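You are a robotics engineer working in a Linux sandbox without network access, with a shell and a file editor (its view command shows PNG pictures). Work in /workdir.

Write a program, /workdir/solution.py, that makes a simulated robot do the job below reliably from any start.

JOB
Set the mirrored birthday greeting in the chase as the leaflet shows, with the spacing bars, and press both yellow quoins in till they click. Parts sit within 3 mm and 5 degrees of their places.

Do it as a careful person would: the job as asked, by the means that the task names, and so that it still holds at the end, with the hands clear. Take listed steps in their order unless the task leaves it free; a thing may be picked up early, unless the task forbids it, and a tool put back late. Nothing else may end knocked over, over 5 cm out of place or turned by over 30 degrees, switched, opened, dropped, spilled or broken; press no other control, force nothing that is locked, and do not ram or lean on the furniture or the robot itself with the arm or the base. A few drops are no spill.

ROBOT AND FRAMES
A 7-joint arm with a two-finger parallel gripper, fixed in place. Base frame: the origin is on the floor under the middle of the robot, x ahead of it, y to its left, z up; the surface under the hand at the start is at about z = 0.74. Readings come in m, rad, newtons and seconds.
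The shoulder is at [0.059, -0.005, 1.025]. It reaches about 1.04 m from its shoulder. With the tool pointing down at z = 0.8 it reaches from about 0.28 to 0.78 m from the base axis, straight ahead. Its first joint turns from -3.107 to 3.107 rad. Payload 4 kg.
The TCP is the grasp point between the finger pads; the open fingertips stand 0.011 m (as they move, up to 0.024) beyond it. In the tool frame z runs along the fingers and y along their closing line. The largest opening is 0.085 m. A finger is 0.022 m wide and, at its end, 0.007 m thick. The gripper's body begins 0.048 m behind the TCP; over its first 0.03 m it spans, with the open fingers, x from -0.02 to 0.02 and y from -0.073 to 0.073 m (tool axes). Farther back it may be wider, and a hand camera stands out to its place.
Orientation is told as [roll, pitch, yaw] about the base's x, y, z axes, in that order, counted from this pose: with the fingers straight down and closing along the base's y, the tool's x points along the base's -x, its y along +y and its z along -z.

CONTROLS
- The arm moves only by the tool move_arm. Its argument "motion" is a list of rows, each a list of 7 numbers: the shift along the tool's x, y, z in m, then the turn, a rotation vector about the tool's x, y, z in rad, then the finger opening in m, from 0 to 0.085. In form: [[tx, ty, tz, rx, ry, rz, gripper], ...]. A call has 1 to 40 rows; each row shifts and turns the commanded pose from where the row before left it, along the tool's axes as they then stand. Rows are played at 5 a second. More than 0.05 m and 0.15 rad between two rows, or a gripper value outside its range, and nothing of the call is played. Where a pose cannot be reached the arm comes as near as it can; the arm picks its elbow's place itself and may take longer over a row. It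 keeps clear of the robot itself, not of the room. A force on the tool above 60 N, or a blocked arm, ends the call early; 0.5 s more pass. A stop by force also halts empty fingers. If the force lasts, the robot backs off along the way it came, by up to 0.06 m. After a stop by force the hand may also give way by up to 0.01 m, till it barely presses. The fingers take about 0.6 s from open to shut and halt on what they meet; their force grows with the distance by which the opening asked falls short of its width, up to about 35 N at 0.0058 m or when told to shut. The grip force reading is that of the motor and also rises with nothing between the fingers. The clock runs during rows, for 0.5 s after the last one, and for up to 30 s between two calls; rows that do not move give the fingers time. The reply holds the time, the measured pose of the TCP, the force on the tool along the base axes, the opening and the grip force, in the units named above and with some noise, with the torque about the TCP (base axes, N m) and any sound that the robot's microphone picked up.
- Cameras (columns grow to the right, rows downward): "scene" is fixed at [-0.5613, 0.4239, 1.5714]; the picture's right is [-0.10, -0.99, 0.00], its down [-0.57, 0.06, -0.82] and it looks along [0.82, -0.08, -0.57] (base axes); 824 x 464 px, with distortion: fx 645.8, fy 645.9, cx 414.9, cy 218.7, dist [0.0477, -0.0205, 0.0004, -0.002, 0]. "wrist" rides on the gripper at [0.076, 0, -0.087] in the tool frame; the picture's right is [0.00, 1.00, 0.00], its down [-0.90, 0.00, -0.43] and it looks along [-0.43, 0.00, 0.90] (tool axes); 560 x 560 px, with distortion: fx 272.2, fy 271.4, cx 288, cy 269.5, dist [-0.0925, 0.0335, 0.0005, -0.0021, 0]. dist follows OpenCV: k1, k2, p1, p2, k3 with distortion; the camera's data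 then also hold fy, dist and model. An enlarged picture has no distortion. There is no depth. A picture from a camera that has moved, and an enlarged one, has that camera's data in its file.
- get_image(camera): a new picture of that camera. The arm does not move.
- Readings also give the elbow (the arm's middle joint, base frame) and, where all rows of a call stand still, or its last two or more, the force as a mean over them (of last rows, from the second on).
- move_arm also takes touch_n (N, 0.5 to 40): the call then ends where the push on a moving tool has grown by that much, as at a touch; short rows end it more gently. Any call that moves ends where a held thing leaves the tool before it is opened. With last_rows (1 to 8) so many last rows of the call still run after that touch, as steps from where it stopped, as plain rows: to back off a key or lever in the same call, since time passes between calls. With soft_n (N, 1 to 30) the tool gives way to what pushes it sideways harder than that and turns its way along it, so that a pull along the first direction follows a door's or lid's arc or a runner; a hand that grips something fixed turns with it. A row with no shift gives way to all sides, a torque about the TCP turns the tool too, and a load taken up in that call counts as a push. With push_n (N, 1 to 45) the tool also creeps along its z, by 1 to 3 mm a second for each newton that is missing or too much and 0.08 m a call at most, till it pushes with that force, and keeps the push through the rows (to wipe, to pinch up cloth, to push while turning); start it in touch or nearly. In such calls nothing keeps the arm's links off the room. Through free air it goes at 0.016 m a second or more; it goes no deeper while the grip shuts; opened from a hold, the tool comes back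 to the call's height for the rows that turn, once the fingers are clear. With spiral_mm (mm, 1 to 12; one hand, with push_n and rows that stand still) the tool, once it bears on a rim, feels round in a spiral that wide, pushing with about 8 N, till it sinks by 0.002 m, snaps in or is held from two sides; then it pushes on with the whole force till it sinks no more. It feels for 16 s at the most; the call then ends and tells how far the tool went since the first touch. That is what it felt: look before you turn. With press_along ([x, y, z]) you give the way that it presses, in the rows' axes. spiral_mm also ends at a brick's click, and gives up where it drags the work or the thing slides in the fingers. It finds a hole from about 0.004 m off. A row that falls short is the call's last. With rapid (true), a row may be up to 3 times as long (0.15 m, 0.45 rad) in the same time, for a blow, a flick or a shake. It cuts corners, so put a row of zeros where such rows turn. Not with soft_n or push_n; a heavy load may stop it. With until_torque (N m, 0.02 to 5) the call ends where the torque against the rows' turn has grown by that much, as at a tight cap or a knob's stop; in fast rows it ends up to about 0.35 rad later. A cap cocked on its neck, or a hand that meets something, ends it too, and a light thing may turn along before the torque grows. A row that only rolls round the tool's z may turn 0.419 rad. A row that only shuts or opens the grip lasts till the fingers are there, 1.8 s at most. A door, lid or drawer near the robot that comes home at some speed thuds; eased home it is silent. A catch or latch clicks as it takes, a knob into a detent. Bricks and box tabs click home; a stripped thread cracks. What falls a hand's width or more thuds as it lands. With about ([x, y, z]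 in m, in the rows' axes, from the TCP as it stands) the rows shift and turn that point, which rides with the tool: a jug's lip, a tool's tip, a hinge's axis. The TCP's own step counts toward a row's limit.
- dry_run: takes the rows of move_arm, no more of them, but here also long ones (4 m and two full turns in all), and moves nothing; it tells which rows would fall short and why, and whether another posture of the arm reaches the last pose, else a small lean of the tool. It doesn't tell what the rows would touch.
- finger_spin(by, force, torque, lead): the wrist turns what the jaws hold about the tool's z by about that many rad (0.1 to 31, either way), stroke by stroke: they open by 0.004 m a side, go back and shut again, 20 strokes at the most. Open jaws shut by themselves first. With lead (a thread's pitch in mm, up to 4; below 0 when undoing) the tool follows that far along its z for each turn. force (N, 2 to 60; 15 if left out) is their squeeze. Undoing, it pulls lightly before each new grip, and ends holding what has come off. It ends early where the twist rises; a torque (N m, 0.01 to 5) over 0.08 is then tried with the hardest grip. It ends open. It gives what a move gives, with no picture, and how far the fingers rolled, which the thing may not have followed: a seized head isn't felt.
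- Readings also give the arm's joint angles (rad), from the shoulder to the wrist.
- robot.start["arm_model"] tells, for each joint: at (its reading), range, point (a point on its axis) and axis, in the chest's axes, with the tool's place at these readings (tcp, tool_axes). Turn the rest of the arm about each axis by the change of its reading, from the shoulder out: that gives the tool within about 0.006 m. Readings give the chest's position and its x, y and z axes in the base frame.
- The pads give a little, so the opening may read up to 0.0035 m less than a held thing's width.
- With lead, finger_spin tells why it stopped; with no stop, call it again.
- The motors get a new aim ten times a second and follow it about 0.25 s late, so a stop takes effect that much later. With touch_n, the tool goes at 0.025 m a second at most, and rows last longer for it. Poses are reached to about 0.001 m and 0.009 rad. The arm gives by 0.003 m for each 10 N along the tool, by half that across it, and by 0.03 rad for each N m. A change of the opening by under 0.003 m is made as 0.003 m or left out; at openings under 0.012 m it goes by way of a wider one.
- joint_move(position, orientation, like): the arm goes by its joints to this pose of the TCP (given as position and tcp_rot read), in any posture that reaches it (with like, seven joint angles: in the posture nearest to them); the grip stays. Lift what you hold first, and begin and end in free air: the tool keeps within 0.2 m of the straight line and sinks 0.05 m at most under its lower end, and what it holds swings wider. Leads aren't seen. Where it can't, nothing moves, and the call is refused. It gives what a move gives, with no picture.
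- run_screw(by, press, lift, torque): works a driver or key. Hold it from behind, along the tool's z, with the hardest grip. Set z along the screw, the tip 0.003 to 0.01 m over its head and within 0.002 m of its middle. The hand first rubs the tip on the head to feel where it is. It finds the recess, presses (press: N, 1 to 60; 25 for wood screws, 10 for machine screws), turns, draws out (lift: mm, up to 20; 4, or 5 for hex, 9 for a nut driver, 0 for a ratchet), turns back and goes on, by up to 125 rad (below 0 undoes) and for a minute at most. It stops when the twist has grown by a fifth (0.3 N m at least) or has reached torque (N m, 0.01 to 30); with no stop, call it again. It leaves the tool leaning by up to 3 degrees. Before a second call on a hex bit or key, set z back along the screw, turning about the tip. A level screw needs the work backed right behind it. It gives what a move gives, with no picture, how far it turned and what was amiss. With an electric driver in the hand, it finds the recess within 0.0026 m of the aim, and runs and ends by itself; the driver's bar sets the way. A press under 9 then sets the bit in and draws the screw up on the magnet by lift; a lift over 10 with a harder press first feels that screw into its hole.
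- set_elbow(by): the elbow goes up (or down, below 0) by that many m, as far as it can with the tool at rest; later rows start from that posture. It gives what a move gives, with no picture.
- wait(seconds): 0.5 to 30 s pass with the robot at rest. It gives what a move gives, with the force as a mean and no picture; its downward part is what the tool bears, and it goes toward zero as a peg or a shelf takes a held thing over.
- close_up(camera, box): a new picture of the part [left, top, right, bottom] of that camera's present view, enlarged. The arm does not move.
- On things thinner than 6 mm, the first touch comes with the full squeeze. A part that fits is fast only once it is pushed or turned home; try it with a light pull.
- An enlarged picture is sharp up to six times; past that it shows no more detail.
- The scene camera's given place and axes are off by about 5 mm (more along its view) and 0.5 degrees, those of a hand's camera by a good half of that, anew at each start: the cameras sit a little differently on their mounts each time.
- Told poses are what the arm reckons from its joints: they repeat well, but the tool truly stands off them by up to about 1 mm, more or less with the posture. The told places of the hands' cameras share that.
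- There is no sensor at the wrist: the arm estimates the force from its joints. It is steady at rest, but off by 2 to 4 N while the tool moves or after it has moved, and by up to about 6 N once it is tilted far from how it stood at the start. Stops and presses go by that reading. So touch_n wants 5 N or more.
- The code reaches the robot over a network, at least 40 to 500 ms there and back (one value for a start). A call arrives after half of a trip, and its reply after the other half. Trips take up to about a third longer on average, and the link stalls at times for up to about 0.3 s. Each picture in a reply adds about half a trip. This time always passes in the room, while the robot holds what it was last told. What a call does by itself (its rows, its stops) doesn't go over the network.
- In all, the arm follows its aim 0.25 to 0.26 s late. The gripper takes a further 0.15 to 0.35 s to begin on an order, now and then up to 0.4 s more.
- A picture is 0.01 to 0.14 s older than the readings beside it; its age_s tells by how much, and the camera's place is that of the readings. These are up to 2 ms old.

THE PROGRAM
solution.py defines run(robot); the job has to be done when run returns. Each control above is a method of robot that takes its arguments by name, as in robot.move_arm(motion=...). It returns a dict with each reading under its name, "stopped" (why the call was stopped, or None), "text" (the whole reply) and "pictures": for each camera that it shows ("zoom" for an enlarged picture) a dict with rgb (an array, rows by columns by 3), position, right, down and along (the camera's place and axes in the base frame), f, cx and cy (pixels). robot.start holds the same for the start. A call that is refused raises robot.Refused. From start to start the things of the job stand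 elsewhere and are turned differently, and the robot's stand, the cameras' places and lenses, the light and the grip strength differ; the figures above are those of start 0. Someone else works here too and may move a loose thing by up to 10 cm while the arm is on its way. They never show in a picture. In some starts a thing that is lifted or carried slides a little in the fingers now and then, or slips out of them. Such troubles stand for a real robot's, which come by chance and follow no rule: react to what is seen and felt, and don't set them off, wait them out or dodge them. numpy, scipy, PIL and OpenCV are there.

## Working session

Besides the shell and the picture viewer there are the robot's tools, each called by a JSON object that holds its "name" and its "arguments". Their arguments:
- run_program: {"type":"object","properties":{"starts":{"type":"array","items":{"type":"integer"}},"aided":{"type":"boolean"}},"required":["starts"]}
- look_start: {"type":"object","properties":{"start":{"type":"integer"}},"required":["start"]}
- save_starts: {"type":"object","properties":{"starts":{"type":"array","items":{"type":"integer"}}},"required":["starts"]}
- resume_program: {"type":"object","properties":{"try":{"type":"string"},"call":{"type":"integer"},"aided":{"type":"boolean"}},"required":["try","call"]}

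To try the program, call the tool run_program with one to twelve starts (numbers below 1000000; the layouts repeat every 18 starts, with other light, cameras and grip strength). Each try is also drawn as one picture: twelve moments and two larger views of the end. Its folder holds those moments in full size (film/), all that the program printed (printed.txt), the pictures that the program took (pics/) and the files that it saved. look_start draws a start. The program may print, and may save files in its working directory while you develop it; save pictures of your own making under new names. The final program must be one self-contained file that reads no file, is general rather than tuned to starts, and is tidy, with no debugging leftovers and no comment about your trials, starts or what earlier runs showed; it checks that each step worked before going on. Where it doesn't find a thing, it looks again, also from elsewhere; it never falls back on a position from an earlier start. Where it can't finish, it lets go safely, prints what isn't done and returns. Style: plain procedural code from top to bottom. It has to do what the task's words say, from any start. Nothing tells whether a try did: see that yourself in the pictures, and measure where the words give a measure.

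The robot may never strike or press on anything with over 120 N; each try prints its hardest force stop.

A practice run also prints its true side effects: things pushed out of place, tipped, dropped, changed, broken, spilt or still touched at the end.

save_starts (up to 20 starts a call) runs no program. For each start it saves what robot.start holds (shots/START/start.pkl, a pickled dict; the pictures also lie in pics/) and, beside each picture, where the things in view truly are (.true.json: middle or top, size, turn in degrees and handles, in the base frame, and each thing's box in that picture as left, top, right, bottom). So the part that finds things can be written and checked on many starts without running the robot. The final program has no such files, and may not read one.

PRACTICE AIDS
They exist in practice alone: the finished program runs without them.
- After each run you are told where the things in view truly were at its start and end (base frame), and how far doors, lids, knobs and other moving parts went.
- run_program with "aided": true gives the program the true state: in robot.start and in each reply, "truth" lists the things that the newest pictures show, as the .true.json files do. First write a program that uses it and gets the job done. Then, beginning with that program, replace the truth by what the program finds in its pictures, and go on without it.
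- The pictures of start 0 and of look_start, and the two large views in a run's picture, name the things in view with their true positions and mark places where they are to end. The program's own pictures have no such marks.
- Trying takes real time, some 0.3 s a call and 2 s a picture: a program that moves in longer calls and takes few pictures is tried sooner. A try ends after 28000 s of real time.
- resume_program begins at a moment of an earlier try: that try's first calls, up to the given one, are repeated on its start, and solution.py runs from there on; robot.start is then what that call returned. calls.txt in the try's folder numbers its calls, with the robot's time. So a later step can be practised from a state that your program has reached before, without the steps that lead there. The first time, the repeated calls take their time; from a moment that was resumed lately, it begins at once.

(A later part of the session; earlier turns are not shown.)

```bash
cd /workdir/dev && ls && wc -l p*.py && cat p6_things.py
```

```text
cal.pkl
data.py
dbg.py
e1.py
e10.py
e11.py
e12.py
e13.py
e2.py
e3.py
e4.py
e5.py
e6.py
e7.py
e8.py
e9.py
ed.py
fin.py
j.py
j_bars.py
j_collect.py
j_drag.py
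j_probe.py
j_stop.py
mk.sh
mont.py
off.py
old
p0_head.py
p2_vision.py
p3_search.py
p4_arm.py
p5_look.py
p6_things.py
p7_grip.py
p8_set.py
p9_run.py
t10.py
t11.py
t12.py
t13.py
t14.py
t15.py
t16.py
t17.py
t18.py
t19.py
t2.py
t20.py
t21.py
t22.py
t23.py
t24.py
t25.py
t26.py
t27.py
t28.py
t29.py
t3.py
t30.py
t31.py
t32.py
t4.py
t5.py
t6.py
t7.py
t8.py
t9.py
tr.sh
  274 p0_head.py
  220 p2_vision.py
  279 p3_search.py
  197 p4_arm.py
  124 p5_look.py
  150 p6_things.py
  202 p7_grip.py
  276 p8_set.py
   50 p9_run.py
 1772 total


# ---------------------------------------------------------------- keeping track of the parts

def fixtures():
    return chase_boxes(S["chase"]) + S["mats"]


def obstacles(point, distance, apart=None):
    """The table and the boxes of all else near a point, apart from one thing."""
    table = LEVEL, (S["table"] - 0.1) * UP, np.array([2, 2, 0.1])
    others = bodies(thing for thing in S["things"] if thing is not apart)
    return [table] + near(fixtures() + S["tall"] + others, point, distance)


def in_chase(pose):
    return joined(inverse(S["chase"]), pose)


def is_over_chase(point):
    return all(abs((point - S["chase"][1]) @ S["chase"][0])[:2] < SHAPES["chase"]["half"][:2])


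def follow_chase(pose):
    """Takes a new pose of the chase; what lies in it goes along."""
    change = joined(pose, inverse(S["chase"]))
    for thing in S["things"]:
        if is_over_chase(thing["pose"][1]):
            thing["pose"] = joined(change, thing["pose"])
    S["chase"] = pose


def laid_flat(kind, pose, level):
    R, centre = pose
    upward = np.argmax(abs(R[2]))
    return (turn_between(R[:, upward] * np.sign(R[2, upward]), UP) @ R,
            centre * [1, 1, 0] + (level + SHAPES[kind]["half"][upward]) * UP)


def refitted(thing, kinds, views, span):
    """A thing as new views show it.  In the chase it most likely lies flat on the floor."""
    kind, pose = thing["kind"], thing["pose"]
    boxes = fixtures() + bodies(other for other in S["things"] if other is not thing)
    free = appraised(kind, pose, views, WIDE, boxes)
    if is_over_chase(pose[1]):
        flat = best_of(appraised(kind, laid_flat(kind, start, S["table"] + FLOOR), views, NEAR, boxes, LYING)
                       for start in (pose, free["pose"]))
        if flat["merit"] > max(free["merit"] - 0.08, 0.4):
            return dict(flat, merit=flat["merit"] + 0.2)
    elif span > 1.5 * thing.get("span", span) and free["merit"] > 0.3 and norm(free["pose"][1] - pose[1]) < 5 * MM:
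        return thing  # it hasn't moved, and was seen better before
    return dict(reconsidered(free, kinds, views, boxes) if free["merit"] > 0.1 else free, span=span)


def revise(views, middle, span):
    """Brings the list of things up to date with some views of a square."""
    kinds = [kind for kind, holder in zip(KIT, holders()) if is_over_chase(middle) or not holder]
    kept, again = [], []
    for thing in S["things"]:
        centre = thing["pose"][1]
        seen = (len(views) > 1 and in_view(thing["kind"], thing["pose"], views) > 0.7
                and abs(centre - middle)[:2].max() < span / 2 and is_over_chase(centre) <= is_over_chase(middle))
        (again if seen else kept).append(refitted(thing, kinds, views, span) if seen else thing)
    if len(views) > 1:
        known = kept + list(filter(is_sure, again))
        kinds = [kind for kind in kinds if "bar" not in kind
                 or not any(thing["kind"] == kind and thing["merit"] > 0.4 for thing in known)]
        levels = [FLOOR, FLOOR + 0.023] if is_over_chase(middle) else [0, MAT]
        again += search(kinds, views, middle, span, S["table"] + np.array(levels), fixtures(), bodies(known))
    S["things"] = kept + without_clashes(again, fixtures() + S["tall"] + bodies(kept))


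def scan(middle, span):
    base = bearing(middle)
    stations = pair(base - np.pi / 2, 0.3) * int(span > 0.4) + pair(base + np.pi, 0.3)[::-1]
    revise(look(middle, span, 0.9 * span, stations), middle, span)


def examine(lead):
    """Looks closely at where a thing should be, from more sides while its face is in doubt.  Gives what lies there."""
    (R, centre), shape = lead["pose"], SHAPES[lead["kind"]]
    along = R[:, int(lead["kind"] == "red bar")]
    heading = bearing(centre) + np.pi + wrap(2 * (np.arctan2(along[1], along[0]) - bearing(centre))) / 2
    span, views = 0.1 + 2 * shape["half"].max(), []
    for stations in (pair(heading, 0.42), pair(heading + np.pi / 2, 0.7), pair(heading, 0.8)):
        views += look(centre, span, 0.1 + 0.62 * span, stations)
        revise(views, centre, span)
        there = [thing for thing in S["things"]
                 if SHAPES[thing["kind"]]["colour"] == shape["colour"] and norm(thing["pose"][1] - centre) < span / 5]
        if not there:
            scan(centre, span + 0.2)
            return None
        thing = min(there, key=lambda thing: norm(thing["pose"][1] - centre))
        facing = [unit(view["pose"][1] - centre) @ thing["pose"][0][:, 2] for view in views]
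        if len(views) > 1 and is_sure(thing) and (max(facing) > 0.45 or "bar" in thing["kind"]):
            return thing
    return thing if len(views) > 1 and thing["merit"] > 0.35 else None


def search_areas():
    """Squares that cover the table round the mats and the chase: wide ones first, then closer ones."""
    middles, close = [mat[1] for mat in S["mats"]] + [S["chase"][1]], []
    for shift in sorted(product((-0.18, 0, 0.18), (-0.18, 0, 0.18), [0]), key=lambda shift: norm(np.array(shift))):
        close += [middle + shift for middle in middles if not near(S["tall"], middle + shift, MM)
                  and all(norm(middle + shift - other) > 0.12 for other in close)]
    return [(middle, 0.56) for middle in middles[:-1]] + [(middle, 0.3) for middle in close]


def find(kind):
    """A loose part of this kind, just seen from close by, or a block that has to be turned up to be read; else None."""
    examined = []

    def may_be(thing):
        return thing["kind"] == kind or kind in TYPE and thing["kind"] in TYPE and turns_left(thing["kind"], thing["pose"][0])

    for area in [None] + search_areas():
        if area:
            scan(*area)
        for _ in KIT:
            leads = [thing for thing in loose_things() if all(norm(thing["pose"][1] - point) > 8 * MM for point in examined)
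                     and (may_be(thing) or kind in TYPE and thing["kind"] in TYPE and thing["merit"] < 0.68)
                     and (thing["kind"] == kind or thing["merit"] > 0.33)]
            if not leads:
                break
            lead = max(leads, key=lambda thing: thing["merit"] if thing["kind"] == kind else -abs(thing["merit"] - 0.48))
            examined.append(lead["pose"][1])
            thing = examine(lead)
            if thing and may_be(thing):
                return thing
    return None


def inspect_chase():
    """Measures the chase and what lies in it.  False if the chase isn't to be found."""
    for _ in range(3):
        middle, boxes = S["chase"][1], bodies(S["things"])
        views = look(middle, 0.27, 0.25, pair(work_heading(), 0.3))
        fits = (fit("chase", start, views, WIDE, LYING, boxes) for start in beside(S["chase"]))
        pose = len(views) > 1 and next((pose for pose in fits if match("chase", pose, views, boxes) > CHASE_FITS), None)
        if pose:
            follow_chase(pose)
            before, count = list(S["things"]), sum(map(bool, holders()))
            revise(views, pose[1], 0.27)
            if sum(map(bool, holders())) < count:
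                S["things"] = before
                revise(views + look(pose[1], 0.27, 0.25, pair(work_heading() + np.pi, 0.3)), pose[1], 0.27)
            return True
        for pose in find_chase(look(middle, 0.5, 0.45, pair(bearing(middle) + np.pi, 0.3)), middle, 0.5)[:1]:
            follow_chase(pose)
    return False
```

```bash
cd /workdir/dev && cat p8_set.py p9_run.py
```

```text
# ---------------------------------------------------------------- setting the forme

# Where a part is lowered into the chase, from its place, to leave room for the fingers; and the step by which
# that spot is varied when the part doesn't go in.  In mm.
ENTRY = {"brown bar": ((-5, -17), (-1, -1)), "red bar": ((1.1, -19), (-0.6, 0)), "silver bar": ((1, -15), (0.8, 0)),
         "quoin": ((0, -0.5), (0, 0.4)), **dict.fromkeys(TYPE, ((-7, -12), (-1.5, -1)))}
# A part that fits closely is led in along one side of its gap: that side, the tilt toward it, and the height
# of the part's leading edge over the floor while it moves up to that side.
GUIDE = {"red bar": (X, 0.0, 0.0175), "silver bar": (X, 0.07, 0.009), "quoin": (-Y, 0.3, 0.0115)}
SNUG, LOOSE = 0.7 * MM, 2.2 * MM  # how far a part may stay short of its place: at first, and after several pushes


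def forme():
    """The parts in the leaflet's order: the middle of each in the chase, and the ways in which it is pushed there."""
    slots = []

    def add(kinds, right, top, ways):
        for kind in kinds:
            half = SHAPES[kind]["half"]
            place = np.array([right * MM, top * MM, FLOOR - SHAPES["chase"]["half"][2]]) + half * [-1, -1, 1]
            slots.append({"kind": kind, "place": place, "ways": ways, "play": SNUG, "steps": 0})
            right -= 2 * half[0] / MM

    add(ROWS[0], 98.5, 57.6, (Y, X))
    add(["brown bar"], 98.5, 21.6, (Y, X))
    add(ROWS[1], 98.5, 9.6, (Y, X))
    add(["red bar"], -81.6, 57.6, (Y,))
    add(["silver bar"], 97.5, -26.4, (Y,))
    add(["quoin"], 70, -41.1, (X, -X))
    add(["quoin"], -22, -41.1, (X, -X))
    return slots


def offsets(thing, slot):
    """How far the corners of a thing are from those of a place, in the axes of the chase."""
    (R, centre), shape = in_chase(thing["pose"]), SHAPES[slot["kind"]]
    twins = shape["same"] + [about_z(np.pi)] * (slot["kind"] == "H")
    R = max((R @ twin for twin in twins), key=np.trace)
    return corners_of((R, centre, shape["half"])) - corners_of((LEVEL, slot["place"], shape["half"]))


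def holders():
    """For each place, the part that lies flat at it or at its entry; None where there is none."""
    found = []
    for slot in S["slots"]:
        options = [(abs(off).max(), index) for index, thing in enumerate(S["things"])
                   if thing["kind"] == slot["kind"] and not any(thing is other for other in found)
                   for off in [offsets(thing, slot)]
                   if (off > [-0.016, -0.028, -0.003]).all() and (off < [0.008, 0.004, 0.003]).all()
                   and np.ptp(off, axis=0).max() < 0.011 + 0.09 * SHAPES[slot["kind"]]["half"].max()]
        found.append(S["things"][min(options)[1]] if options else None)
    return found


def loose_things():
    placed = holders()
    return [thing for thing in S["things"] if not any(thing is other for other in placed)]


def way_in(held, seated, drop):
    """Poses of the tool from over the chase down to a drop above the pose that would seat the load on the floor."""
    way, tilt, height = GUIDE.get(held["kind"], (0 * X, 0.0, drop))
    half, ahead, level = SHAPES[held["kind"]]["half"], S["chase"][0] @ way, shifted(seated, height * UP)
    rim = joined(seated, held["pose"])[1] + abs(half @ way) * ahead + (WALL - FLOOR - half[2]) * UP
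    lean = turn(tilt * np.cross(UP, ahead))
    leaning = joined((lean, rim - lean @ rim), level)
    apart = shifted(leaning, -2.5 * MM * ahead)
    return [shifted(apart, (0.027 - height) * UP), apart, leaning, level, shifted(seated, drop * UP)]


def entry_for(slot, held, attempt=0):
    """A cost and the way in for a load at the entry to a place, as deep as the fingers can go; None if there is none."""
    entry, step = np.array(ENTRY[slot["kind"]]) * MM
    middle = slot["place"] + [*(entry + attempt * step), 0]
    boxes, options = obstacles(joined(S["chase"], (LEVEL, middle))[1], 0.2), []
    for twin in SHAPES[slot["kind"]]["same"] if held["askew"] < 0.2 else ():
        seated = joined(S["chase"], joined((twin, middle), inverse(held["pose"])))
        strain = awkwardness(seated) if seated[0][2, 2] < -0.8 else None
        centred = joined(seated, (LEVEL, held["pose"][1] * Y))
        drops = list(takewhile(
            lambda drop: all(clearance(shifted(centred, drop * UP), held["width"] + spare, boxes) > 0.6 * MM for spare in (3 * MM, 0)),
            np.r_[9.5:5:-0.5, 4.5:0:-1] * MM if strain is not None else ()))
        poses = drops and way_in(held, seated, drops[-1])
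        if poses and awkwardness(poses[0]) is not None and clearance(poses[1], held["width"], boxes) > 0:
            lined_up = held is S["held"] and is_at(poses[0], 0.03, 0.6)
            options.append((strain + 50 * drops[-1] - lined_up, poses))
    return min(options, key=lambda option: option[0], default=None)


def line_up(slot, attempt):
    """Brings the load over its entry, by a picture that shows both it and the chase.  Gives the way in, or None."""
    plan, measured = entry_for(slot, S["held"], attempt), False
    for _ in range(4):
        if not plan or not travel(plan[1][0], rest=1):
            return None
        view, boxes = load_view(), bodies(S["things"]) + moving_boxes(S["tool"])[-1:]
        measured = check_load(view) or measured or check_load_turned()
        chase = fit("chase", S["chase"], [view], NEAR, stiffness([MM, MM, 1e-5, 1e-4, 1e-4, 0.003]), boxes)
        if not measured or match("chase", chase, [view], boxes) < 0.3:
            return None
        follow_chase(chase)
        plan = entry_for(slot, S["held"], attempt)
        if plan and is_at(plan[1][0], 5 * MM, 0.05):
            return move(plan[1][0]) and plan[1]
    return None


def enter(slot):
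    """Lowers the load into the chase at the entry to its place and lets go.  False if it doesn't go in."""
    held = S["held"]
    for attempt in either_way(1, 2):
        poses = line_up(slot, attempt)
        if not poses:
            return False
        play([pose for a, b in zip(poses, poses[1:]) if norm(b[1] - a[1]) > 0.1 * MM
              for pose in line(a, b, 2 * MM, 0.04)], touch_n=9)
        if S["held"] and "bar" in held["kind"]:
            check_load(load_view())
        if not S["held"]:
            return False
        underside = np.sort(corners_of(body(held["kind"], joined(S["tool"], held["pose"]), False))[:, 2])[:4] - S["table"]
        if underside.max() < WALL - 2 * MM and underside.mean() < WALL - 3 * MM:
            let_go(S["table"] + FLOOR)
            return True
        print(f"The {name_of(held['kind'])} caught on its way in.")
        if not rise():
            return False
    return False


def push_for(thing, slot, way):
    """The opening and first pose of fingers that push a part toward its place, their stroke, and the part's share of it."""
    half, overshoot = SHAPES[slot["kind"]]["half"], 0.8 * MM * (slot["kind"] != "quoin")
    length, ahead = max((slot["place"] - in_chase(thing["pose"])[1]) @ way, 0), S["chase"][0] @ way
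    rear = thing["pose"][1] * [1, 1, 0] - abs(half @ way) * ahead + (S["table"] + FLOOR) * UP
    boxes, own = obstacles(rear, 0.2, thing), [body(thing["kind"], thing["pose"])]
    heading, least, best = work_heading(), np.inf, None
    options = product((0, 0.5, -0.5, 1), (0, 0.055), (0.004, 0.0095, 0.0165), either_way(0.002, 0.004, 0.007), (0, 0.007))
    for cost, spin, opening, height, side, short in sorted(
            (0.2 * abs(spin) + 2 * opening + 15 * height + 25 * abs(side) + 100 * short, spin, opening, height, side, short)
            for spin, opening, height, side, short in options if short + 2 * MM < length or not short):
        R = tool_axes(heading + spin * np.pi)
        edge_on, bite = abs(R[:, 0] @ ahead) > 0.7, 2 * half[2] - height
        front = 0.011 if edge_on else opening / 2 + PAD
        touching = R, rear - front * ahead + side * np.cross(UP, ahead) + (height + fingertip(opening)) * UP
        strain = awkwardness(touching)
        if (cost > least or strain is None or bite < 3 * MM or (opening if edge_on else bite > 5 * MM)
                or clearance(shifted(touching, (length - (short or 1.5 * MM)) * ahead), opening, boxes) < 0.4 * MM):
            continue
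        for gap in np.array([0.6, 1, 1.5, 2.5, 4]) * MM:
            first = shifted(touching, -gap * ahead)
            room = min(clearance(first, opening, boxes), gaps(finger_boxes(first, opening)[:2], own).min())
            total = cost + strain + 0.5 * ramp(room, 2.2 * MM, 0.4 * MM)
            if room > 0.4 * MM and total < least:
                least, best = total, (opening, first, (gap + length - (short or -overshoot)) * ahead, length - short)
    return best


def drag_for(thing, slot, way):
    """The same for closed fingertips that bear on a bar and draw it along, till there is room for a push."""
    length = (slot["place"] - in_chase(thing["pose"])[1]) @ way - 7 * MM
    ahead, top = S["chase"][0] @ way, S["table"] + FLOOR + 2 * SHAPES[slot["kind"]]["half"][2]
    first = tool_axes(work_heading()), thing["pose"][1] * [1, 1, 0] + (top + fingertip(0) + 2 * MM) * UP
    return (0, first, length * ahead, length) if slot["kind"] == "silver bar" and length > MM else None


def shortfall(thing, slot, way):
    return -(offsets(thing, slot) @ way).min()


def push_home(thing, slot):
    """Pushes a part against its neighbours, in each way in which it is short of its place.  False if there is no room."""
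    tried = False
    for way in slot["ways"]:
        if shortfall(thing, slot, way) <= slot["play"]:
            continue
        push = push_for(thing, slot, way)
        plan = push or drag_for(thing, slot, way)
        if not plan:
            continue
        tried, (opening, first, stroke, gain) = True, plan
        if not reach_down(first, opening):
            return True
        if not push:
            move(shifted(first, -6 * MM * UP), MM, touch_n=6)
            first = shifted(S["tool"], -(1.5 + 0.3 * slot["steps"]) * MM * UP)
        last = shifted(first, stroke)
        back = shifted(last, -min(norm(stroke), 4 * MM) * unit(stroke) * bool(push))
        play([first] + line(first, last, 2 * MM) + [last, last, back])
        rise()
        R, centre = in_chase(thing["pose"])
        thing["pose"] = joined(S["chase"], (max(QUARTER_TURNS, key=lambda Q: np.trace(Q.T @ R)), centre + gain * way))
        if shortfall(thing, slot, way) > LOOSE:
            return True
    slot["play"] = min(slot["play"] + 0.3 * MM, LOOSE) if tried else LOOSE
    return tried


def is_handy(chase):
    """Whether the hand can work all over a chase that lies so, and lean out over a far wall with a quoin."""
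    R, centre = chase
    heading, lean = np.arctan2(R[1, 0], R[0, 0]), GUIDE["quoin"][1] * R[:, 0] * (R[:, 1] @ outward(centre) < 0)
    work = [(corner, 0 * lean) for corner in oblong(-0.105, 0.09, -0.05, 0.045)] + [((x, -0.057), lean) for x in (-0.046, 0.046)]
    return all(any(wrist_turn(pose, 0.009) is not None and all(clearance(pose, 0.02, [box]) > 0 for box in S["tall"])
                   for spin in (0, np.pi) for pose in [(tool_axes(heading + spin, leaning), centre + R @ [*point, height])])
               for (point, leaning), height in product(work, (0.025, 0.06)))


def draw_chase():
    """Slides a chase that lies out of easy reach to the nearest handy spot, with the fingers inside its leading wall."""
    R, centre = S["chase"]
    boxes = S["mats"] + S["tall"] + bodies(thing for thing in S["things"] if not is_over_chase(thing["pose"][1]))
    for distance, angle in product(np.arange(0.02, 0.125, 0.01), either_way(*np.arange(0.3, 3.1, 0.3))):
        way = about_z(angle) @ -outward(centre)
        inside = centre + way / (abs(way @ R[:, :2]) / (INSIDE - 0.015)).max()
        first = tool_axes(work_heading()), inside + fingertip(0) * UP
        if (all(is_handy(shifted(S["chase"], (distance - spare) * way)) for spare in (0, 0.012))
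                and not any(overlaps("chase", shifted(S["chase"], share * distance * way), boxes, MM) for share in (0.5, 1))
                and clearance(first, 0, obstacles(inside, 0.2)) > MM):
            if reach_down(first, 0):
                last = shifted(first, (distance + 4 * MM) * way + 4 * MM * UP)
                play(line(first, last, 3 * MM) + [last, shifted(last, -6 * MM * way)], touch_n=35)
                rise()
                follow_chase(shifted(S["chase"], distance * way))
            return True
    return False


def has_clicked(slot):
    return any(abs(in_chase((LEVEL, point))[1][0] - slot["place"][0]) < 0.04 for point in S["clicks"])


def press(thing, slot):
    """Presses on a quoin, harder and harder, till it clicks."""
    top = thing["pose"][1] + SHAPES["quoin"]["half"][2] * UP
    if reach_down((tool_axes(work_heading()), top + (fingertip(0) + 1.5 * MM) * UP), 0):
        for force in (15, 30, 45):
            if not has_clicked(slot):
                call("move_arm", motion=[[0.0] * 7] * 10, push_n=force)
        rise()


def is_home(thing, slot):
    return bool(thing) and all(shortfall(thing, slot, way) <= slot["play"] for way in slot["ways"])


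def unfinished():
    """The places that are not done, each with the part that lies at it."""
    return [(slot, thing) for slot, thing in zip(S["slots"], holders())
            if not is_home(thing, slot) or slot["kind"] == "quoin" and not has_clicked(slot)]


def neighbours(thing):
    """The loose parts that may be in the way of a grip on a thing, the nearest first."""
    others = [other for other in loose_things() if other is not thing and other["merit"] > 0.4]
    apart = gaps(bodies([thing]), bodies(others))[0] if others else []
    return [others[index] for index in np.argsort(apart) if apart[index] < 0.04]


def fill(slot):
    """Clears a stray part out of the chase, or else fetches the part for a place.  False if there is no way to."""
    strays = [other for other in loose_things() if is_over_chase(other["pose"][1])]
    thing = examine(strays[0]) if strays else find(slot["kind"])
    if not thing or not any(thing is other for other in loose_things()):
        return bool(strays or thing)
    wanted = thing["kind"] == slot["kind"]
    taken = take(thing, wanted and (lambda held: entry_for(slot, held)))
    if taken and wanted and enter(slot):
        slot["play"] = LOOSE - MM if slot["kind"] == "quoin" else SNUG
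    for other in neighbours(thing):
        if taken is None:
            taken = take(other, None)
    lay_aside()
    return taken is not None


# ---------------------------------------------------------------- the job

def get_ready():
    """Brings the elbow up, and finds the chase, the mats, the leaflet and the parts."""
    first = SHOULDER + 0.42 * about_z(-1.0)[:, 0] + 0.1 * UP
    try:
        call("joint_move", position=first.tolist(), orientation=[0.0, 0.0, np.pi - 1.0], like=[-1.0, 0.2, 0, 1.5, 0, 1.4, 0])
    except S["robot"].Refused:
        print("The arm keeps the posture that it has.")
    for reach, span in ((0.62, 0.55), (0.52, 0.8), (0.7, 1.1)):
        S["mount"], S["tall"] = NO_SHIFT, []
        views = overview(reach)
        if views and any(gauge(rough) for rough in find_chase(views, between_mats(), span)[:4]):
            for mat in S["mats"]:
                scan(mat[1], 0.56)
            return inspect_chase()
    return False


def next_step():
    """Works on the first place that needs it, and looks at the outcome.  False when there is no more to do."""
    if unfinished() and S["draws"] < 4 and not is_handy(S["chase"]) and draw_chase():
        S["draws"] += 1
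        return inspect_chase()
    for slot, thing in unfinished():
        if slot["steps"] > 14 or not thing and not fill(slot):
            return False
        if thing and not push_home(thing, slot):
            if slot["kind"] != "quoin" or has_clicked(slot):
                continue
            press(thing, slot)
        slot["steps"] += 1
        return inspect_chase()
    return False


def run(robot):
    S.update(robot=robot, reply=robot.start, tool=tool_pose(robot.start), aim=tool_pose(robot.start),
             lens=robot.start["pictures"]["wrist"], opening=OPEN, held=None, table=0.74, tall=[], things=[],
             slots=forme(), missed=[], clicks=[], topples=0, draws=0)
    if not get_ready():
        print("Not done: the chase and the mats were not found, so nothing is set.")
        return
    while next_step():
        pass
    rise()
    left = ", ".join(name_of(slot["kind"]) for slot, _ in unfinished())
    print(f"Not done: {left}." if left else "The forme is set and both quoins have clicked.")
```

```bash
cd /workdir/dev && cat p0_head.py p2_vision.py
```

```text
"""Sets the mirrored greeting "HAPPY BIRTHDAY" in the printer's chase and locks it with the quoins.

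Lengths are in metres unless marked MM.  A pose is (R, p): axes as columns and a position, in the base
frame.  A box is (R, centre, half sizes).  The frame of the chase has its origin in the middle of the
chase, z up and the yellow marks on the -y wall; every part has those same axes when it is in place.
"""
from functools import lru_cache
from itertools import combinations, product, takewhile

import cv2
import numpy as np
from scipy.spatial.transform import Rotation

MM = 0.001
X, Y, UP = LEVEL = np.eye(3)
NO_SHIFT = LEVEL, np.zeros(3)
S = {}  # what is known about the robot and the table


# ---------------------------------------------------------------- geometry

def turn(vector):
    return cv2.Rodrigues(np.asarray(vector, float))[0]


def turn_vector(R):
    return Rotation.from_matrix(R).as_rotvec()


def about_z(angle):
    return turn(angle * UP)


def dot(a, b):
    return np.einsum("...i,...i", a, b)


def norm(v):
    return np.sqrt(dot(v, v))


def unit(v):
    return v / np.maximum(norm(v), 1e-12)[..., None]


def wrap(angle):
    return (angle + np.pi) % (2 * np.pi) - np.pi


def ramp(value, zero, one):
    return np.minimum(np.maximum((value - zero) / (one - zero), 0), 1)


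def either_way(*values):
    return [0] + [sign * value for value in values for sign in (1, -1)]


def turn_between(a, b):
    axis = np.cross(a, b)
    return turn(unit(axis) * np.arctan2(norm(axis), a @ b))


def joined(outer, inner):
    return outer[0] @ inner[0], outer[1] + outer[0] @ inner[1]


def inverse(pose):
    return pose[0].T, -pose[1] @ pose[0]


def shifted(pose, shift):
    return pose[0], pose[1] + shift


def box_between(pose, low, high):
    low, high = np.minimum(low, high), np.maximum(low, high)
    return pose[0], pose[1] + pose[0] @ (low + high) / 2, (high - low) / 2


def stacked(boxes):
    return [np.array(column) for column in zip(*boxes)]


def gaps(boxes, others):
    """Table of the distances between two lists of boxes, by separating axes; below 0 they overlap."""
    (A, a, half_a), (B, b, half_b) = stacked(boxes), stacked(others)
    between = b[None] - a[:, None]
    table = np.maximum(
        (abs(between @ A) - half_a[:, None]).max(-1) - norm(half_b)[None],
        (abs(between.swapaxes(0, 1) @ B) - half_b[:, None]).max(-1).T - norm(half_a)[:, None])
    i, j = np.nonzero(table < 0.03)
    rows_a, rows_b = A[i].swapaxes(1, 2), B[j].swapaxes(1, 2)
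    crossed = np.cross(rows_a[:, :, None], rows_b[:, None]).reshape(-1, 9, 3)
    axes = np.concatenate([rows_a, rows_b, unit(crossed + 1e-6 * rows_a[:, :1])], axis=1)
    table[i, j] = (abs(axes @ between[i, j, :, None]) - abs(axes @ A[i]) @ half_a[i, :, None]
                   - abs(axes @ B[j]) @ half_b[j, :, None]).max((1, 2), initial=-1.0)
    return table


def hidden(points, eye, boxes):
    """Which points lie behind one of the boxes, seen from the eye."""
    R, centre, half = stacked(boxes)
    start = np.einsum("bi,bij->jb", eye - centre, R)[..., None]
    rays = R.transpose(2, 0, 1) @ (points - eye).T + 1e-12
    a, b = (-half.T[..., None] - start) / rays, (half.T[..., None] - start) / rays
    enter, leave = np.minimum(a, b).max(0), np.maximum(a, b).min(0)
    return ((enter < leave) & (leave > 0) & (enter < 1 - 1.5 * MM / norm(points - eye))).any(0)


def corners_of(box):
    return box[1] + np.array(list(product((-1, 1), repeat=3))) * box[2] @ box[0].T


def bottom(box):
    return box[1][2] - abs(box[0][2]) @ box[2]


# ---------------------------------------------------------------- the kit, as the leaflet shows it

def bowl(x, top, bottom, depth):
    t = np.linspace(0, np.pi, 9)
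    return list(zip(x - depth * np.sin(t), (top + bottom + (top - bottom) * np.cos(t)) / 2))


def counter(stem, x, top, bottom, depth):
    return [(stem, top), *bowl(x, top, bottom, depth), (stem, bottom)]


def both_halves(half):
    return half + [(-x, y) for x, y in half[::-1]]


def oblong(x0, x1, y0, y1):
    return [(x0, y0), (x1, y0), (x1, y1), (x0, y1)]


# Width of the block, outline of the raised letter and its holes, in mm.
TYPE = {
    "*": (30, both_halves([(0, 12.8), (3.4, 3.7), (13.1, 3.3), (5.5, -2.8), (8.1, -12.2), (0, -6.8)])),
    "H": (24, both_halves([(5.2, 3), (5.2, 15), (10.25, 15), (10.25, -15), (5.2, -15), (5.2, -2)])),
    "A": (27, both_halves([(3, 15), (11.75, -15), (7, -15), (4.6, -7.4)]), both_halves([(0, 9.8), (3.4, -2.7)])),
    "Y": (26, both_halves([(0, 2.4), (6.1, 15), (11.25, 15), (2.5, -2.6), (2.5, -15)])),
    "T": (20, both_halves([(8.25, 15), (8.25, 10.2), (2.05, 10.2), (2.05, -15)])),
    "I": (12, oblong(-3.25, 3.25, -15, 15)),
    "D": (25, counter(10.75, 1.2, 15, -15, 11.9), counter(5.9, 1.2, 10.2, -10.2, 6.6)),
    "P": (21, [(8.75, -15), *counter(8.75, -0.8, 15, -4.4, 8)[:-1], (4.3, -4.4), (4.3, -15)],
          counter(4.3, -0.8, 10.1, 0.4, 3.5)),
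    "R": (23, [(9.75, -15), *counter(9.75, -0.8, 15, -3.8, 7.7)[:8], (-3.9, -2.8), (-9.75, -15), (-4.8, -15),
               (0.3, -3.8), (5.4, -3.8), (5.4, -15)], counter(5.4, -0.8, 10.1, 1, 3.3)),
    "B": (22, [*counter(9.25, -1.2, 15, -1.2, 6.9)[:8], (-4.8, 0.8), *counter(9.25, -1.5, 2.2, -15, 7.75)[3:]],
          counter(4.8, -0.6, 10.4, 2.7, 3.2), counter(4.8, -1.2, -1.7, -10.4, 3.7)),
}
ROWS = ("*HAPPY*", "BIRTHDAY")
INSIDE = np.array([98.5, 57.6]) * MM  # half the opening of the chase
FLOOR = 6 * MM                        # its floor, over the table
WALL = 20 * MM                        # top of its walls, over the table
MAT = 9 * MM                          # top of the mats, over the table
RIM, CREASE, MARK, TOP = range(4)     # edges: against the background, within one colour, round a marking, of a top
QUARTER_TURNS = [np.round(R) for R in Rotation.create_group("O").as_matrix()]


def edge_points(a, b):
    count = int(np.clip(round(norm(b - a) / (3 * MM)), 1, 14))
    return a + (np.arange(count)[:, None] + 0.7) / (count + 0.4) * (b - a)


def box_edges(half):
    edges = []
    for along in range(3):
        i, j = (along + 1) % 3, (along + 2) % 3
        for a, b in product((LEVEL[i], -LEVEL[i]), (LEVEL[j], -LEVEL[j])):
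            ends = (a + b - LEVEL[along]) * half, (a + b + LEVEL[along]) * half
            edges += [(p, LEVEL[along], [2 * half[j] * a, 2 * half[i] * b], a + b, RIM) for p in edge_points(*ends)]
    return edges


def top_edges(polygon, height, sort, outward):
    corners = np.c_[polygon, np.full(len(polygon), height)]
    following = np.roll(corners, -1, axis=0)
    sense = (-1 if outward else 1) * np.sign(np.cross(corners, following)[:, 2].sum())
    return [(p, unit(b - a), [UP, UP], sense * np.cross(UP, unit(b - a)), sort)
            for a, b in zip(corners, following) if norm(b - a) > MM for p in edge_points(a, b)]


def face_spots(half, faces):
    """Points spread over faces of a box, and the normals there."""
    ticks = [np.linspace(MM - h, h - MM, int(np.clip(h / MM, 4, 18))) for h in half]
    return stacked((spot, side * LEVEL[axis]) for axis, side in faces
                   for spot in product(*ticks[:axis], [side * half[axis]], *ticks[axis + 1:]))


def on_stamp(points):
    return 128 + 5 * points[..., :2] / MM


def make_shape(size, colour, marks=(), holes=(), lines=(), relief=0.0, either_way=False, shiny=False):
    """A box of one colour with markings on its top.  A shiny one shows its top only: its sides mirror the table."""
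    half = np.array(size) * MM / 2
    marks, holes, lines = ([np.array(polygon) * MM for polygon in polygons] for polygons in (marks, holes, lines))
    edges = top_edges(oblong(-1, 1, -1, 1) * half[:2], half[2], TOP, True) if shiny else box_edges(half)
    for polygons, sort, outward in ((marks, MARK, False), (holes, MARK, True), (lines, CREASE, False)):
        edges += [edge for polygon in polygons for edge in top_edges(polygon, half[2], sort, outward)]
    same = [R for R in QUARTER_TURNS if np.allclose(abs(R) @ half, half)
            and (R[2, 2] > 0 or not (marks or shiny)) and (R[0, 0] > 0 or not marks or either_way)]
    turns = [LEVEL]
    for R in [] if shiny or lines else QUARTER_TURNS:
        if not any(np.allclose(R @ twin, other) for twin in same for other in turns):
            turns.append(R)
    stamp = np.zeros((256, 256), np.float32)
    cv2.fillPoly(stamp, [np.int32(16 * on_stamp(polygon)) for polygon in marks + holes], 1, shift=4)
    shape = dict(zip(("points", "along", "faces", "away", "sort"), stacked(edges)))
    shape.update(zip(("spots", "normals"), face_spots(half, [(2, 1)] if shiny else product(range(3), (-1, 1)))))
    return dict(shape, half=half, colour=colour, drawn=marks + holes + lines, relief=relief * MM, same=same,
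                turns=turns, stamp=cv2.GaussianBlur(stamp, (0, 0), 2))


SHAPES = {letter: make_shape((width, 36, 21), "wood", [outer], holes, relief=2, either_way=letter == "I")
          for letter, (width, outer, *holes) in TYPE.items()}
SHAPES["brown bar"] = make_shape((179, 12, 14), "brown")
SHAPES["red bar"] = make_shape((16, 84, 14), "red")
SHAPES["silver bar"] = make_shape((195, 14, 14), "grey", shiny=True)
SHAPES["quoin"] = make_shape((48, 16, 17), "yellow", [oblong(-19, 19, -1.1, 1.1)], either_way=True)
SHAPES["chase"] = make_shape((225, 143.2, 20), "grey", [oblong(20, 72, -68.1, -61.1), oblong(-72, -20, -68.1, -61.1)],
                             lines=[oblong(-98.5, 98.5, -57.6, 57.6)], relief=0.8)
KIT = [*ROWS[0], "brown bar", *ROWS[1], "red bar", "silver bar", "quoin", "quoin"]  # in the order of setting


def name_of(kind):
    return "star block" if kind == "*" else f"letter {kind}" if kind in TYPE else kind


def body(kind, pose, raised=True):
    half = SHAPES[kind]["half"]
    return box_between(pose, -half, half + raised * SHAPES[kind]["relief"] * UP)


def chase_boxes(pose):
    half = SHAPES["chase"]["half"]
    boxes = [box_between(pose, -half, [*half[:2], FLOOR - half[2]])]
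    for side in (-1, 1):
        boxes.append(box_between(pose, [side * INSIDE[0], -half[1], -half[2]], half * [side, 1, 1]))
        boxes.append(box_between(pose, [-half[0], side * INSIDE[1], -half[2]], half * [1, side, 1]))
    return boxes


# ---------------------------------------------------------------- the hand

DOWN = np.diag([-1.0, 1.0, -1.0])  # tool axes at roll = pitch = yaw = 0
CAMERA_AT = np.array([0.076, 0.0, -0.087])
CAMERA_AXES = np.array([[0, -0.903, -0.43], [1, 0, 0], [0, -0.43, 0.903]])  # right, down and along, as columns
OPEN = 0.085
PAD = 7 * MM


def fingertip(opening):
    """How far the fingertips stand beyond the TCP."""
    return np.sqrt(0.0575 ** 2 - (opening / 2 - 0.0057) ** 2) - 0.033


def finger_boxes(pose, opening):
    """The two pads first, then the brackets and links behind them."""
    tip, inner = fingertip(opening), opening / 2
    pieces = ((0.011, 0.0, PAD, 0.0, 0.038), (0.011, PAD, 0.012, 0.006, 0.02), (0.013, PAD, 0.02, 0.02, 0.04),
              (0.02, 0.0, 0.03, 0.04, 0.07))
    return [box_between(pose, [-wide, side * (inner + y0), tip - z1], [wide, side * (inner + y1), tip - z0])
            for wide, y0, y1, z0, z1 in pieces for side in (-1, 1)]


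def hand_boxes(pose, opening):
    return finger_boxes(pose, opening) + [
        box_between(pose, [-0.02, -0.073, -0.078], [0.02, 0.073, -0.048]),
        box_between(pose, [-0.042, -0.062, -0.13], [0.042, 0.062, -0.078]),
        box_between(pose, [-0.047, -0.047, -0.35], [0.047, 0.047, -0.13]),
        box_between(pose, [0.04, -0.048, -0.13], [0.102, 0.048, -0.076])]


# ---------------------------------------------------------------- pictures

STEPS = np.linspace(-1, 1, 21)


def view_of(picture, hand=()):
    """A picture with its camera, and a mask that leaves out the boxes of the fingers."""
    u, _, v = np.linalg.svd(np.array([picture[key] for key in ("right", "down", "along")]).T)
    told = u @ v, np.array(picture["position"], float)
    image = cv2.GaussianBlur(picture["rgb"].astype(np.float32), (0, 0), 0.7)
    view = {"image": image, "told": told, "pose": joined(told, S["mount"]),
            "f": picture["f"], "centre": np.array([picture["cx"], picture["cy"]])}
    view["mask"] = cv2.erode(uncovered(view, hand), np.ones((5, 5)), borderValue=0)
    return view


def uncovered(view, boxes):
    mask = np.ones(view["image"].shape[:2], np.uint8)
    for box in boxes:
        cv2.fillConvexPoly(mask, cv2.convexHull(np.int32(np.clip(project(view, corners_of(box)), -3000, 3000))), 0)
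    return mask


def project(view, points):
    R, eye = view["pose"]
    q = (points - eye) @ R
    return q[..., :2] / np.maximum(q[..., 2:], 1e-3) * view["f"] + view["centre"]


def framed(view, pixels):
    return sample(view["mask"], pixels if pixels.ndim == 3 else pixels[None]).reshape(pixels.shape[:-1]) > 0


def sample(image, pixels):
    return cv2.remap(image, pixels.astype(np.float32), None, cv2.INTER_LINEAR, borderMode=cv2.BORDER_REPLICATE)


def tint(rgb):
    logs = np.log(rgb + 4)
    return logs[..., :2] - logs[..., 1:]


def table_tint(view):
    """The colour cast of a picture: that of its bright, nearly grey surfaces."""
    light, tints = view["image"].mean(-1), tint(view["image"])
    return np.median(tints[(light > np.percentile(light, 55)) & (abs(tints).max(-1) < 0.2)], axis=0)


def likeness(rgb, colour):
    """How much pixels look like one of the colours of the kit, from 0 to 1, whatever their brightness."""
    tints = tint(rgb) - S["white"].astype(np.float32)
    red, yellow = tints[..., 0], tints[..., 1]
    redder_than_wood = red - 0.05 - 0.35 * yellow
    if colour == "wood":
        return ramp(yellow, 0.07, 0.2) * ramp(yellow, 0.65, 0.52) * ramp(abs(redder_than_wood), 0.16, 0.08)
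    if colour == "yellow":
        return ramp(yellow, 0.3, 0.55) * ramp(redder_than_wood, 0.0, -0.06)
    if colour == "red":
        return ramp(red - yellow, 0.2, 0.42)
    if colour == "brown":
        return ramp(redder_than_wood, 0.04, 0.11) * ramp(yellow, 0.03, 0.11) * ramp(red - yellow, 0.35, 0.22)
    if colour == "green":
        return ramp(red, -0.07, -0.13) * ramp(yellow, -0.08, -0.02)
    return ramp(abs(red), 0.14, 0.07) * ramp(abs(yellow + 0.03), 0.18, 0.1)


def outline(shape, pose, view, boxes):
    """The edge points that a view shows, the way across each edge away from the shape's colour, and their sorts."""
    R, centre = pose
    eye = view["pose"][1]
    rays = unit((eye - centre) @ R - shape["points"])
    widths = dot(shape["faces"], rays[:, None])
    across = unit(np.cross(shape["along"], rays))
    across *= np.sign(dot(across, shape["away"]))[:, None]
    on_box = shape["sort"] == RIM
    crease = on_box & (widths.min(-1) > max(MM, 3 * norm(eye - centre) / view["f"]))
    shown = np.where(on_box, crease | (widths[:, 0] * widths[:, 1] < 0), widths[:, 0] > 0.3)
    raised = (shape["sort"] == MARK) & (dot(rays, shape["away"]) > 0)
    points = (shape["points"] + shape["relief"] * raised[:, None] * UP) @ R.T + centre
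    shown &= framed(view, project(view, points))
    if boxes and shown.any():
        shown[shown] = ~hidden(points[shown], eye, boxes)
    return points[shown], across[shown] @ R.T, np.where(crease, CREASE, shape["sort"])[shown]


def find_edges(shape, pose, view, radius, boxes):
    """Searches across the expected edges.  Gives for each point the offset of the best edge and how well it suits."""
    points, across, sort = outline(shape, pose, view, boxes)
    if len(points) < 4:
        return None
    pixel = norm(view["pose"][1] - pose[1]) / view["f"]
    step = max(radius / 7, 0.5 * pixel)
    middle = project(view, points)
    ends = project(view, points + 10 * step * across) - middle
    rgb = sample(view["image"], middle[:, None] + STEPS[:, None] * ends[:, None])
    slope = norm(rgb[:, 3:-1] - rgb[:, 1:-3]) / (rgb.mean((1, 2))[:, None] + 20)
    own = likeness(rgb, shape["colour"])
    own = np.pad(own, ((0, 0), (2, 2)), mode="edge")
    inside, outside = own[:, :-8], own[:, 8:]
    sort_ = sort[:, None]
    suits = inside * np.where(sort_ == MARK, 1 - outside, np.where(sort_ == CREASE, 0.5 * outside, 1 - 0.6 * outside))
    offsets = np.arange(-8, 9) * step
    best = np.argmax((slope * (0.1 + suits) * np.exp(-0.5 * (offsets / radius) ** 2))[:, 1:-1], axis=1) + 1
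    rows = np.arange(len(best))
    for _ in range(2):
        best = np.clip(best + np.argmax(slope[rows[:, None], best[:, None] + [-1, 0, 1]], axis=1) - 1, 1, 15)
    a, b, c = (slope[rows, best + k] for k in (-1, 0, 1))
    offset = offsets[best] + step * np.clip(0.5 * (a - c) / np.minimum(a - 2 * b + c, -1e-6), -1, 1)
    colour = np.where(sort == MARK, suits[rows, best], inside[rows, best])
    return points, across, offset, ramp(b, 0.02, 0.12) * (0.1 + 0.9 * colour), sort


def edge_equations(shape, pose, view, radius, boxes):
    """Weighted equations for a shift and turn of the shape that would bring its edges onto those seen."""
    found = find_edges(shape, pose, view, radius, boxes)
    if found is None:
        return np.zeros((0, 6)), np.zeros(0)
    points, across, offset, merit, sort = found
    weight = np.sqrt(merit * np.where(sort == CREASE, 0.4, 1) / (1 + (3 * offset / radius) ** 2)) / radius
    return np.c_[across, np.cross(points - pose[1], across)] * weight[:, None], offset * weight


def stiffness(spread, axes=LEVEL):
    return np.kron(np.eye(2), axes.T) / np.array(spread)[:, None]


FREE = stiffness([0.02, 0.02, 0.02, 1, 1, 1])
UPRIGHT = stiffness([0.02, 0.02, 0.02, 1e-4, 1e-4, 1])
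LYING = stiffness([0.02, 0.02, 1e-5, 1e-4, 1e-4, 1])
WIDE, NEAR, FINE = (4, 4, 3, 3, 2, 2, 1.4, 1, 1), (2.5, 2, 1.4, 1, 0.7, 0.7), (1, 0.7, 0.7)


def fit(kind, pose, views, radii, held_by=FREE, boxes=()):
    """Moves a pose until the edges of the shape lie on those in the views; held_by ties it to where it began."""
    (R, centre), boxes = pose, list(boxes)
    for radius in radii:
        rows = [edge_equations(SHAPES[kind], (R, centre), view, radius * MM, boxes) for view in views]
        back = np.r_[pose[1] - centre, turn_vector(pose[0] @ R.T)]
        A = np.vstack([row[0] for row in rows] + [held_by, 2 * FREE])
        b = np.concatenate([row[1] for row in rows] + [held_by @ back, np.zeros(6)])
        change = np.linalg.solve(A.T @ A, A.T @ b)
        R, centre = turn(change[3:]) @ R, centre + change[:3]
    return R, centre


def remount(mount, views):
    S["mount"] = mount
    for view in views:
        view["pose"] = joined(view["told"], mount)


def calibrate(pose, mount, views, radii, held_by):
    """Fits the chase and the mounting of the hand's camera together.  Gives the chase, and keeps the mounting."""
    R, centre = pose
    remount(mount, views)
    for radius in radii:
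        A = [np.c_[held_by, np.zeros((6, 6))], np.c_[np.zeros((6, 6)), stiffness([0.004] * 3 + [0.01] * 3)]]
        b = [held_by @ np.r_[pose[1] - centre, turn_vector(pose[0] @ R.T)],
             -A[1][:, 6:] @ np.r_[mount[1], turn_vector(mount[0])]]
        for view in views:
            rows, wanted = edge_equations(SHAPES["chase"], (R, centre), view, radius * MM, [])
            axes, eye = view["pose"]
            about_eye = rows[:, 3:] + np.cross(centre - eye, rows[:, :3])
            A.append(np.c_[rows, -rows[:, :3] @ axes, -about_eye @ axes])
            b.append(wanted)
        change = np.linalg.lstsq(np.vstack(A), np.concatenate(b), rcond=None)[0]
        R, centre = turn(change[3:6]) @ R, centre + change[:3]
        mount = joined(mount, (turn(change[9:]), change[6:9]))
        remount(mount, views)
    return R, centre


def match(kind, pose, views, boxes=()):
    """The share of the outline and of the markings that the views bear out; the ends of long things count most."""
    shape, borne, total = SHAPES[kind], 0.0, 2.0
    lengthwise, ends = pose[0][:, np.argmax(shape["half"])], 2 if kind == "chase" else "bar" in kind
    for view in views:
        play = 0.3 * MM + 0.001 * norm(view["pose"][1] - pose[1])
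        found = find_edges(shape, pose, view, 1.5 * play, list(boxes))
        if found:
            _, across, offset, merit, sort = found
            weight = np.where(sort == CREASE, 0.3, 1) * (1 + ends * abs(across @ lengthwise))
            borne += weight @ (merit * np.exp(-0.5 * (offset / play) ** 2))
            total += weight.sum()
    return borne / total


def misfit(kind, pose, views, boxes=()):
    """The share of the faces in view that lack the shape's colour, or that have it where the marking should be."""
    shape, (R, centre), wrong, total = SHAPES[kind], pose, 0.0, 1e-9
    for view in views:
        rays = unit((view["pose"][1] - centre) @ R - shape["spots"])
        facing = dot(rays, shape["normals"])
        points = shape["spots"] @ R.T + centre
        pixels = project(view, points)
        shown = (facing > 0.2) & framed(view, pixels)
        if shown.any() and boxes:
            shown[shown] = ~hidden(points[shown], view["pose"][1], boxes)
        if shown.any():
            up_to_relief = np.array([0, 0.5, 1])[:, None, None] * shape["relief"] * rays[shown] / np.maximum(rays[shown, 2:], 0.2)
            marked = sample(shape["stamp"], on_stamp(shape["spots"][shown] + up_to_relief)).max(0) * (shape["normals"][shown, 2] > 0)
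            own = ramp(likeness(sample(view["image"], pixels[None, shown]), shape["colour"])[0], 0.1, 0.5)
            weight = facing[shown] * (2 * marked - 1) ** 2
            wrong += weight @ abs(own + marked - 1)
            total += weight.sum()
    return wrong / total


def roughness(kind, pose, views, boxes):
    """The sharpest step in brightness on the top of a long bar near its ends, where it should be smooth."""
    half, steps = SHAPES[kind]["half"], [0.0]
    for view, end in product(views, (-1, 1)) if half[0] > 0.05 else ():
        points = pose[1] + (half * [end, 0, 1] - end * np.arange(2.5, 22, 0.5)[:, None] * MM * X) @ pose[0].T
        pixels = project(view, points)
        shown = framed(view, pixels) & ~(hidden(points, view["pose"][1], boxes) if boxes else np.False_)
        light = np.log(sample(view["image"], pixels[None])[0].mean(-1) + 10)
        steps.append(np.max(abs(light[4:] - light[:-4]) * shown[4:] * shown[:-4]))
    return max(steps)
```

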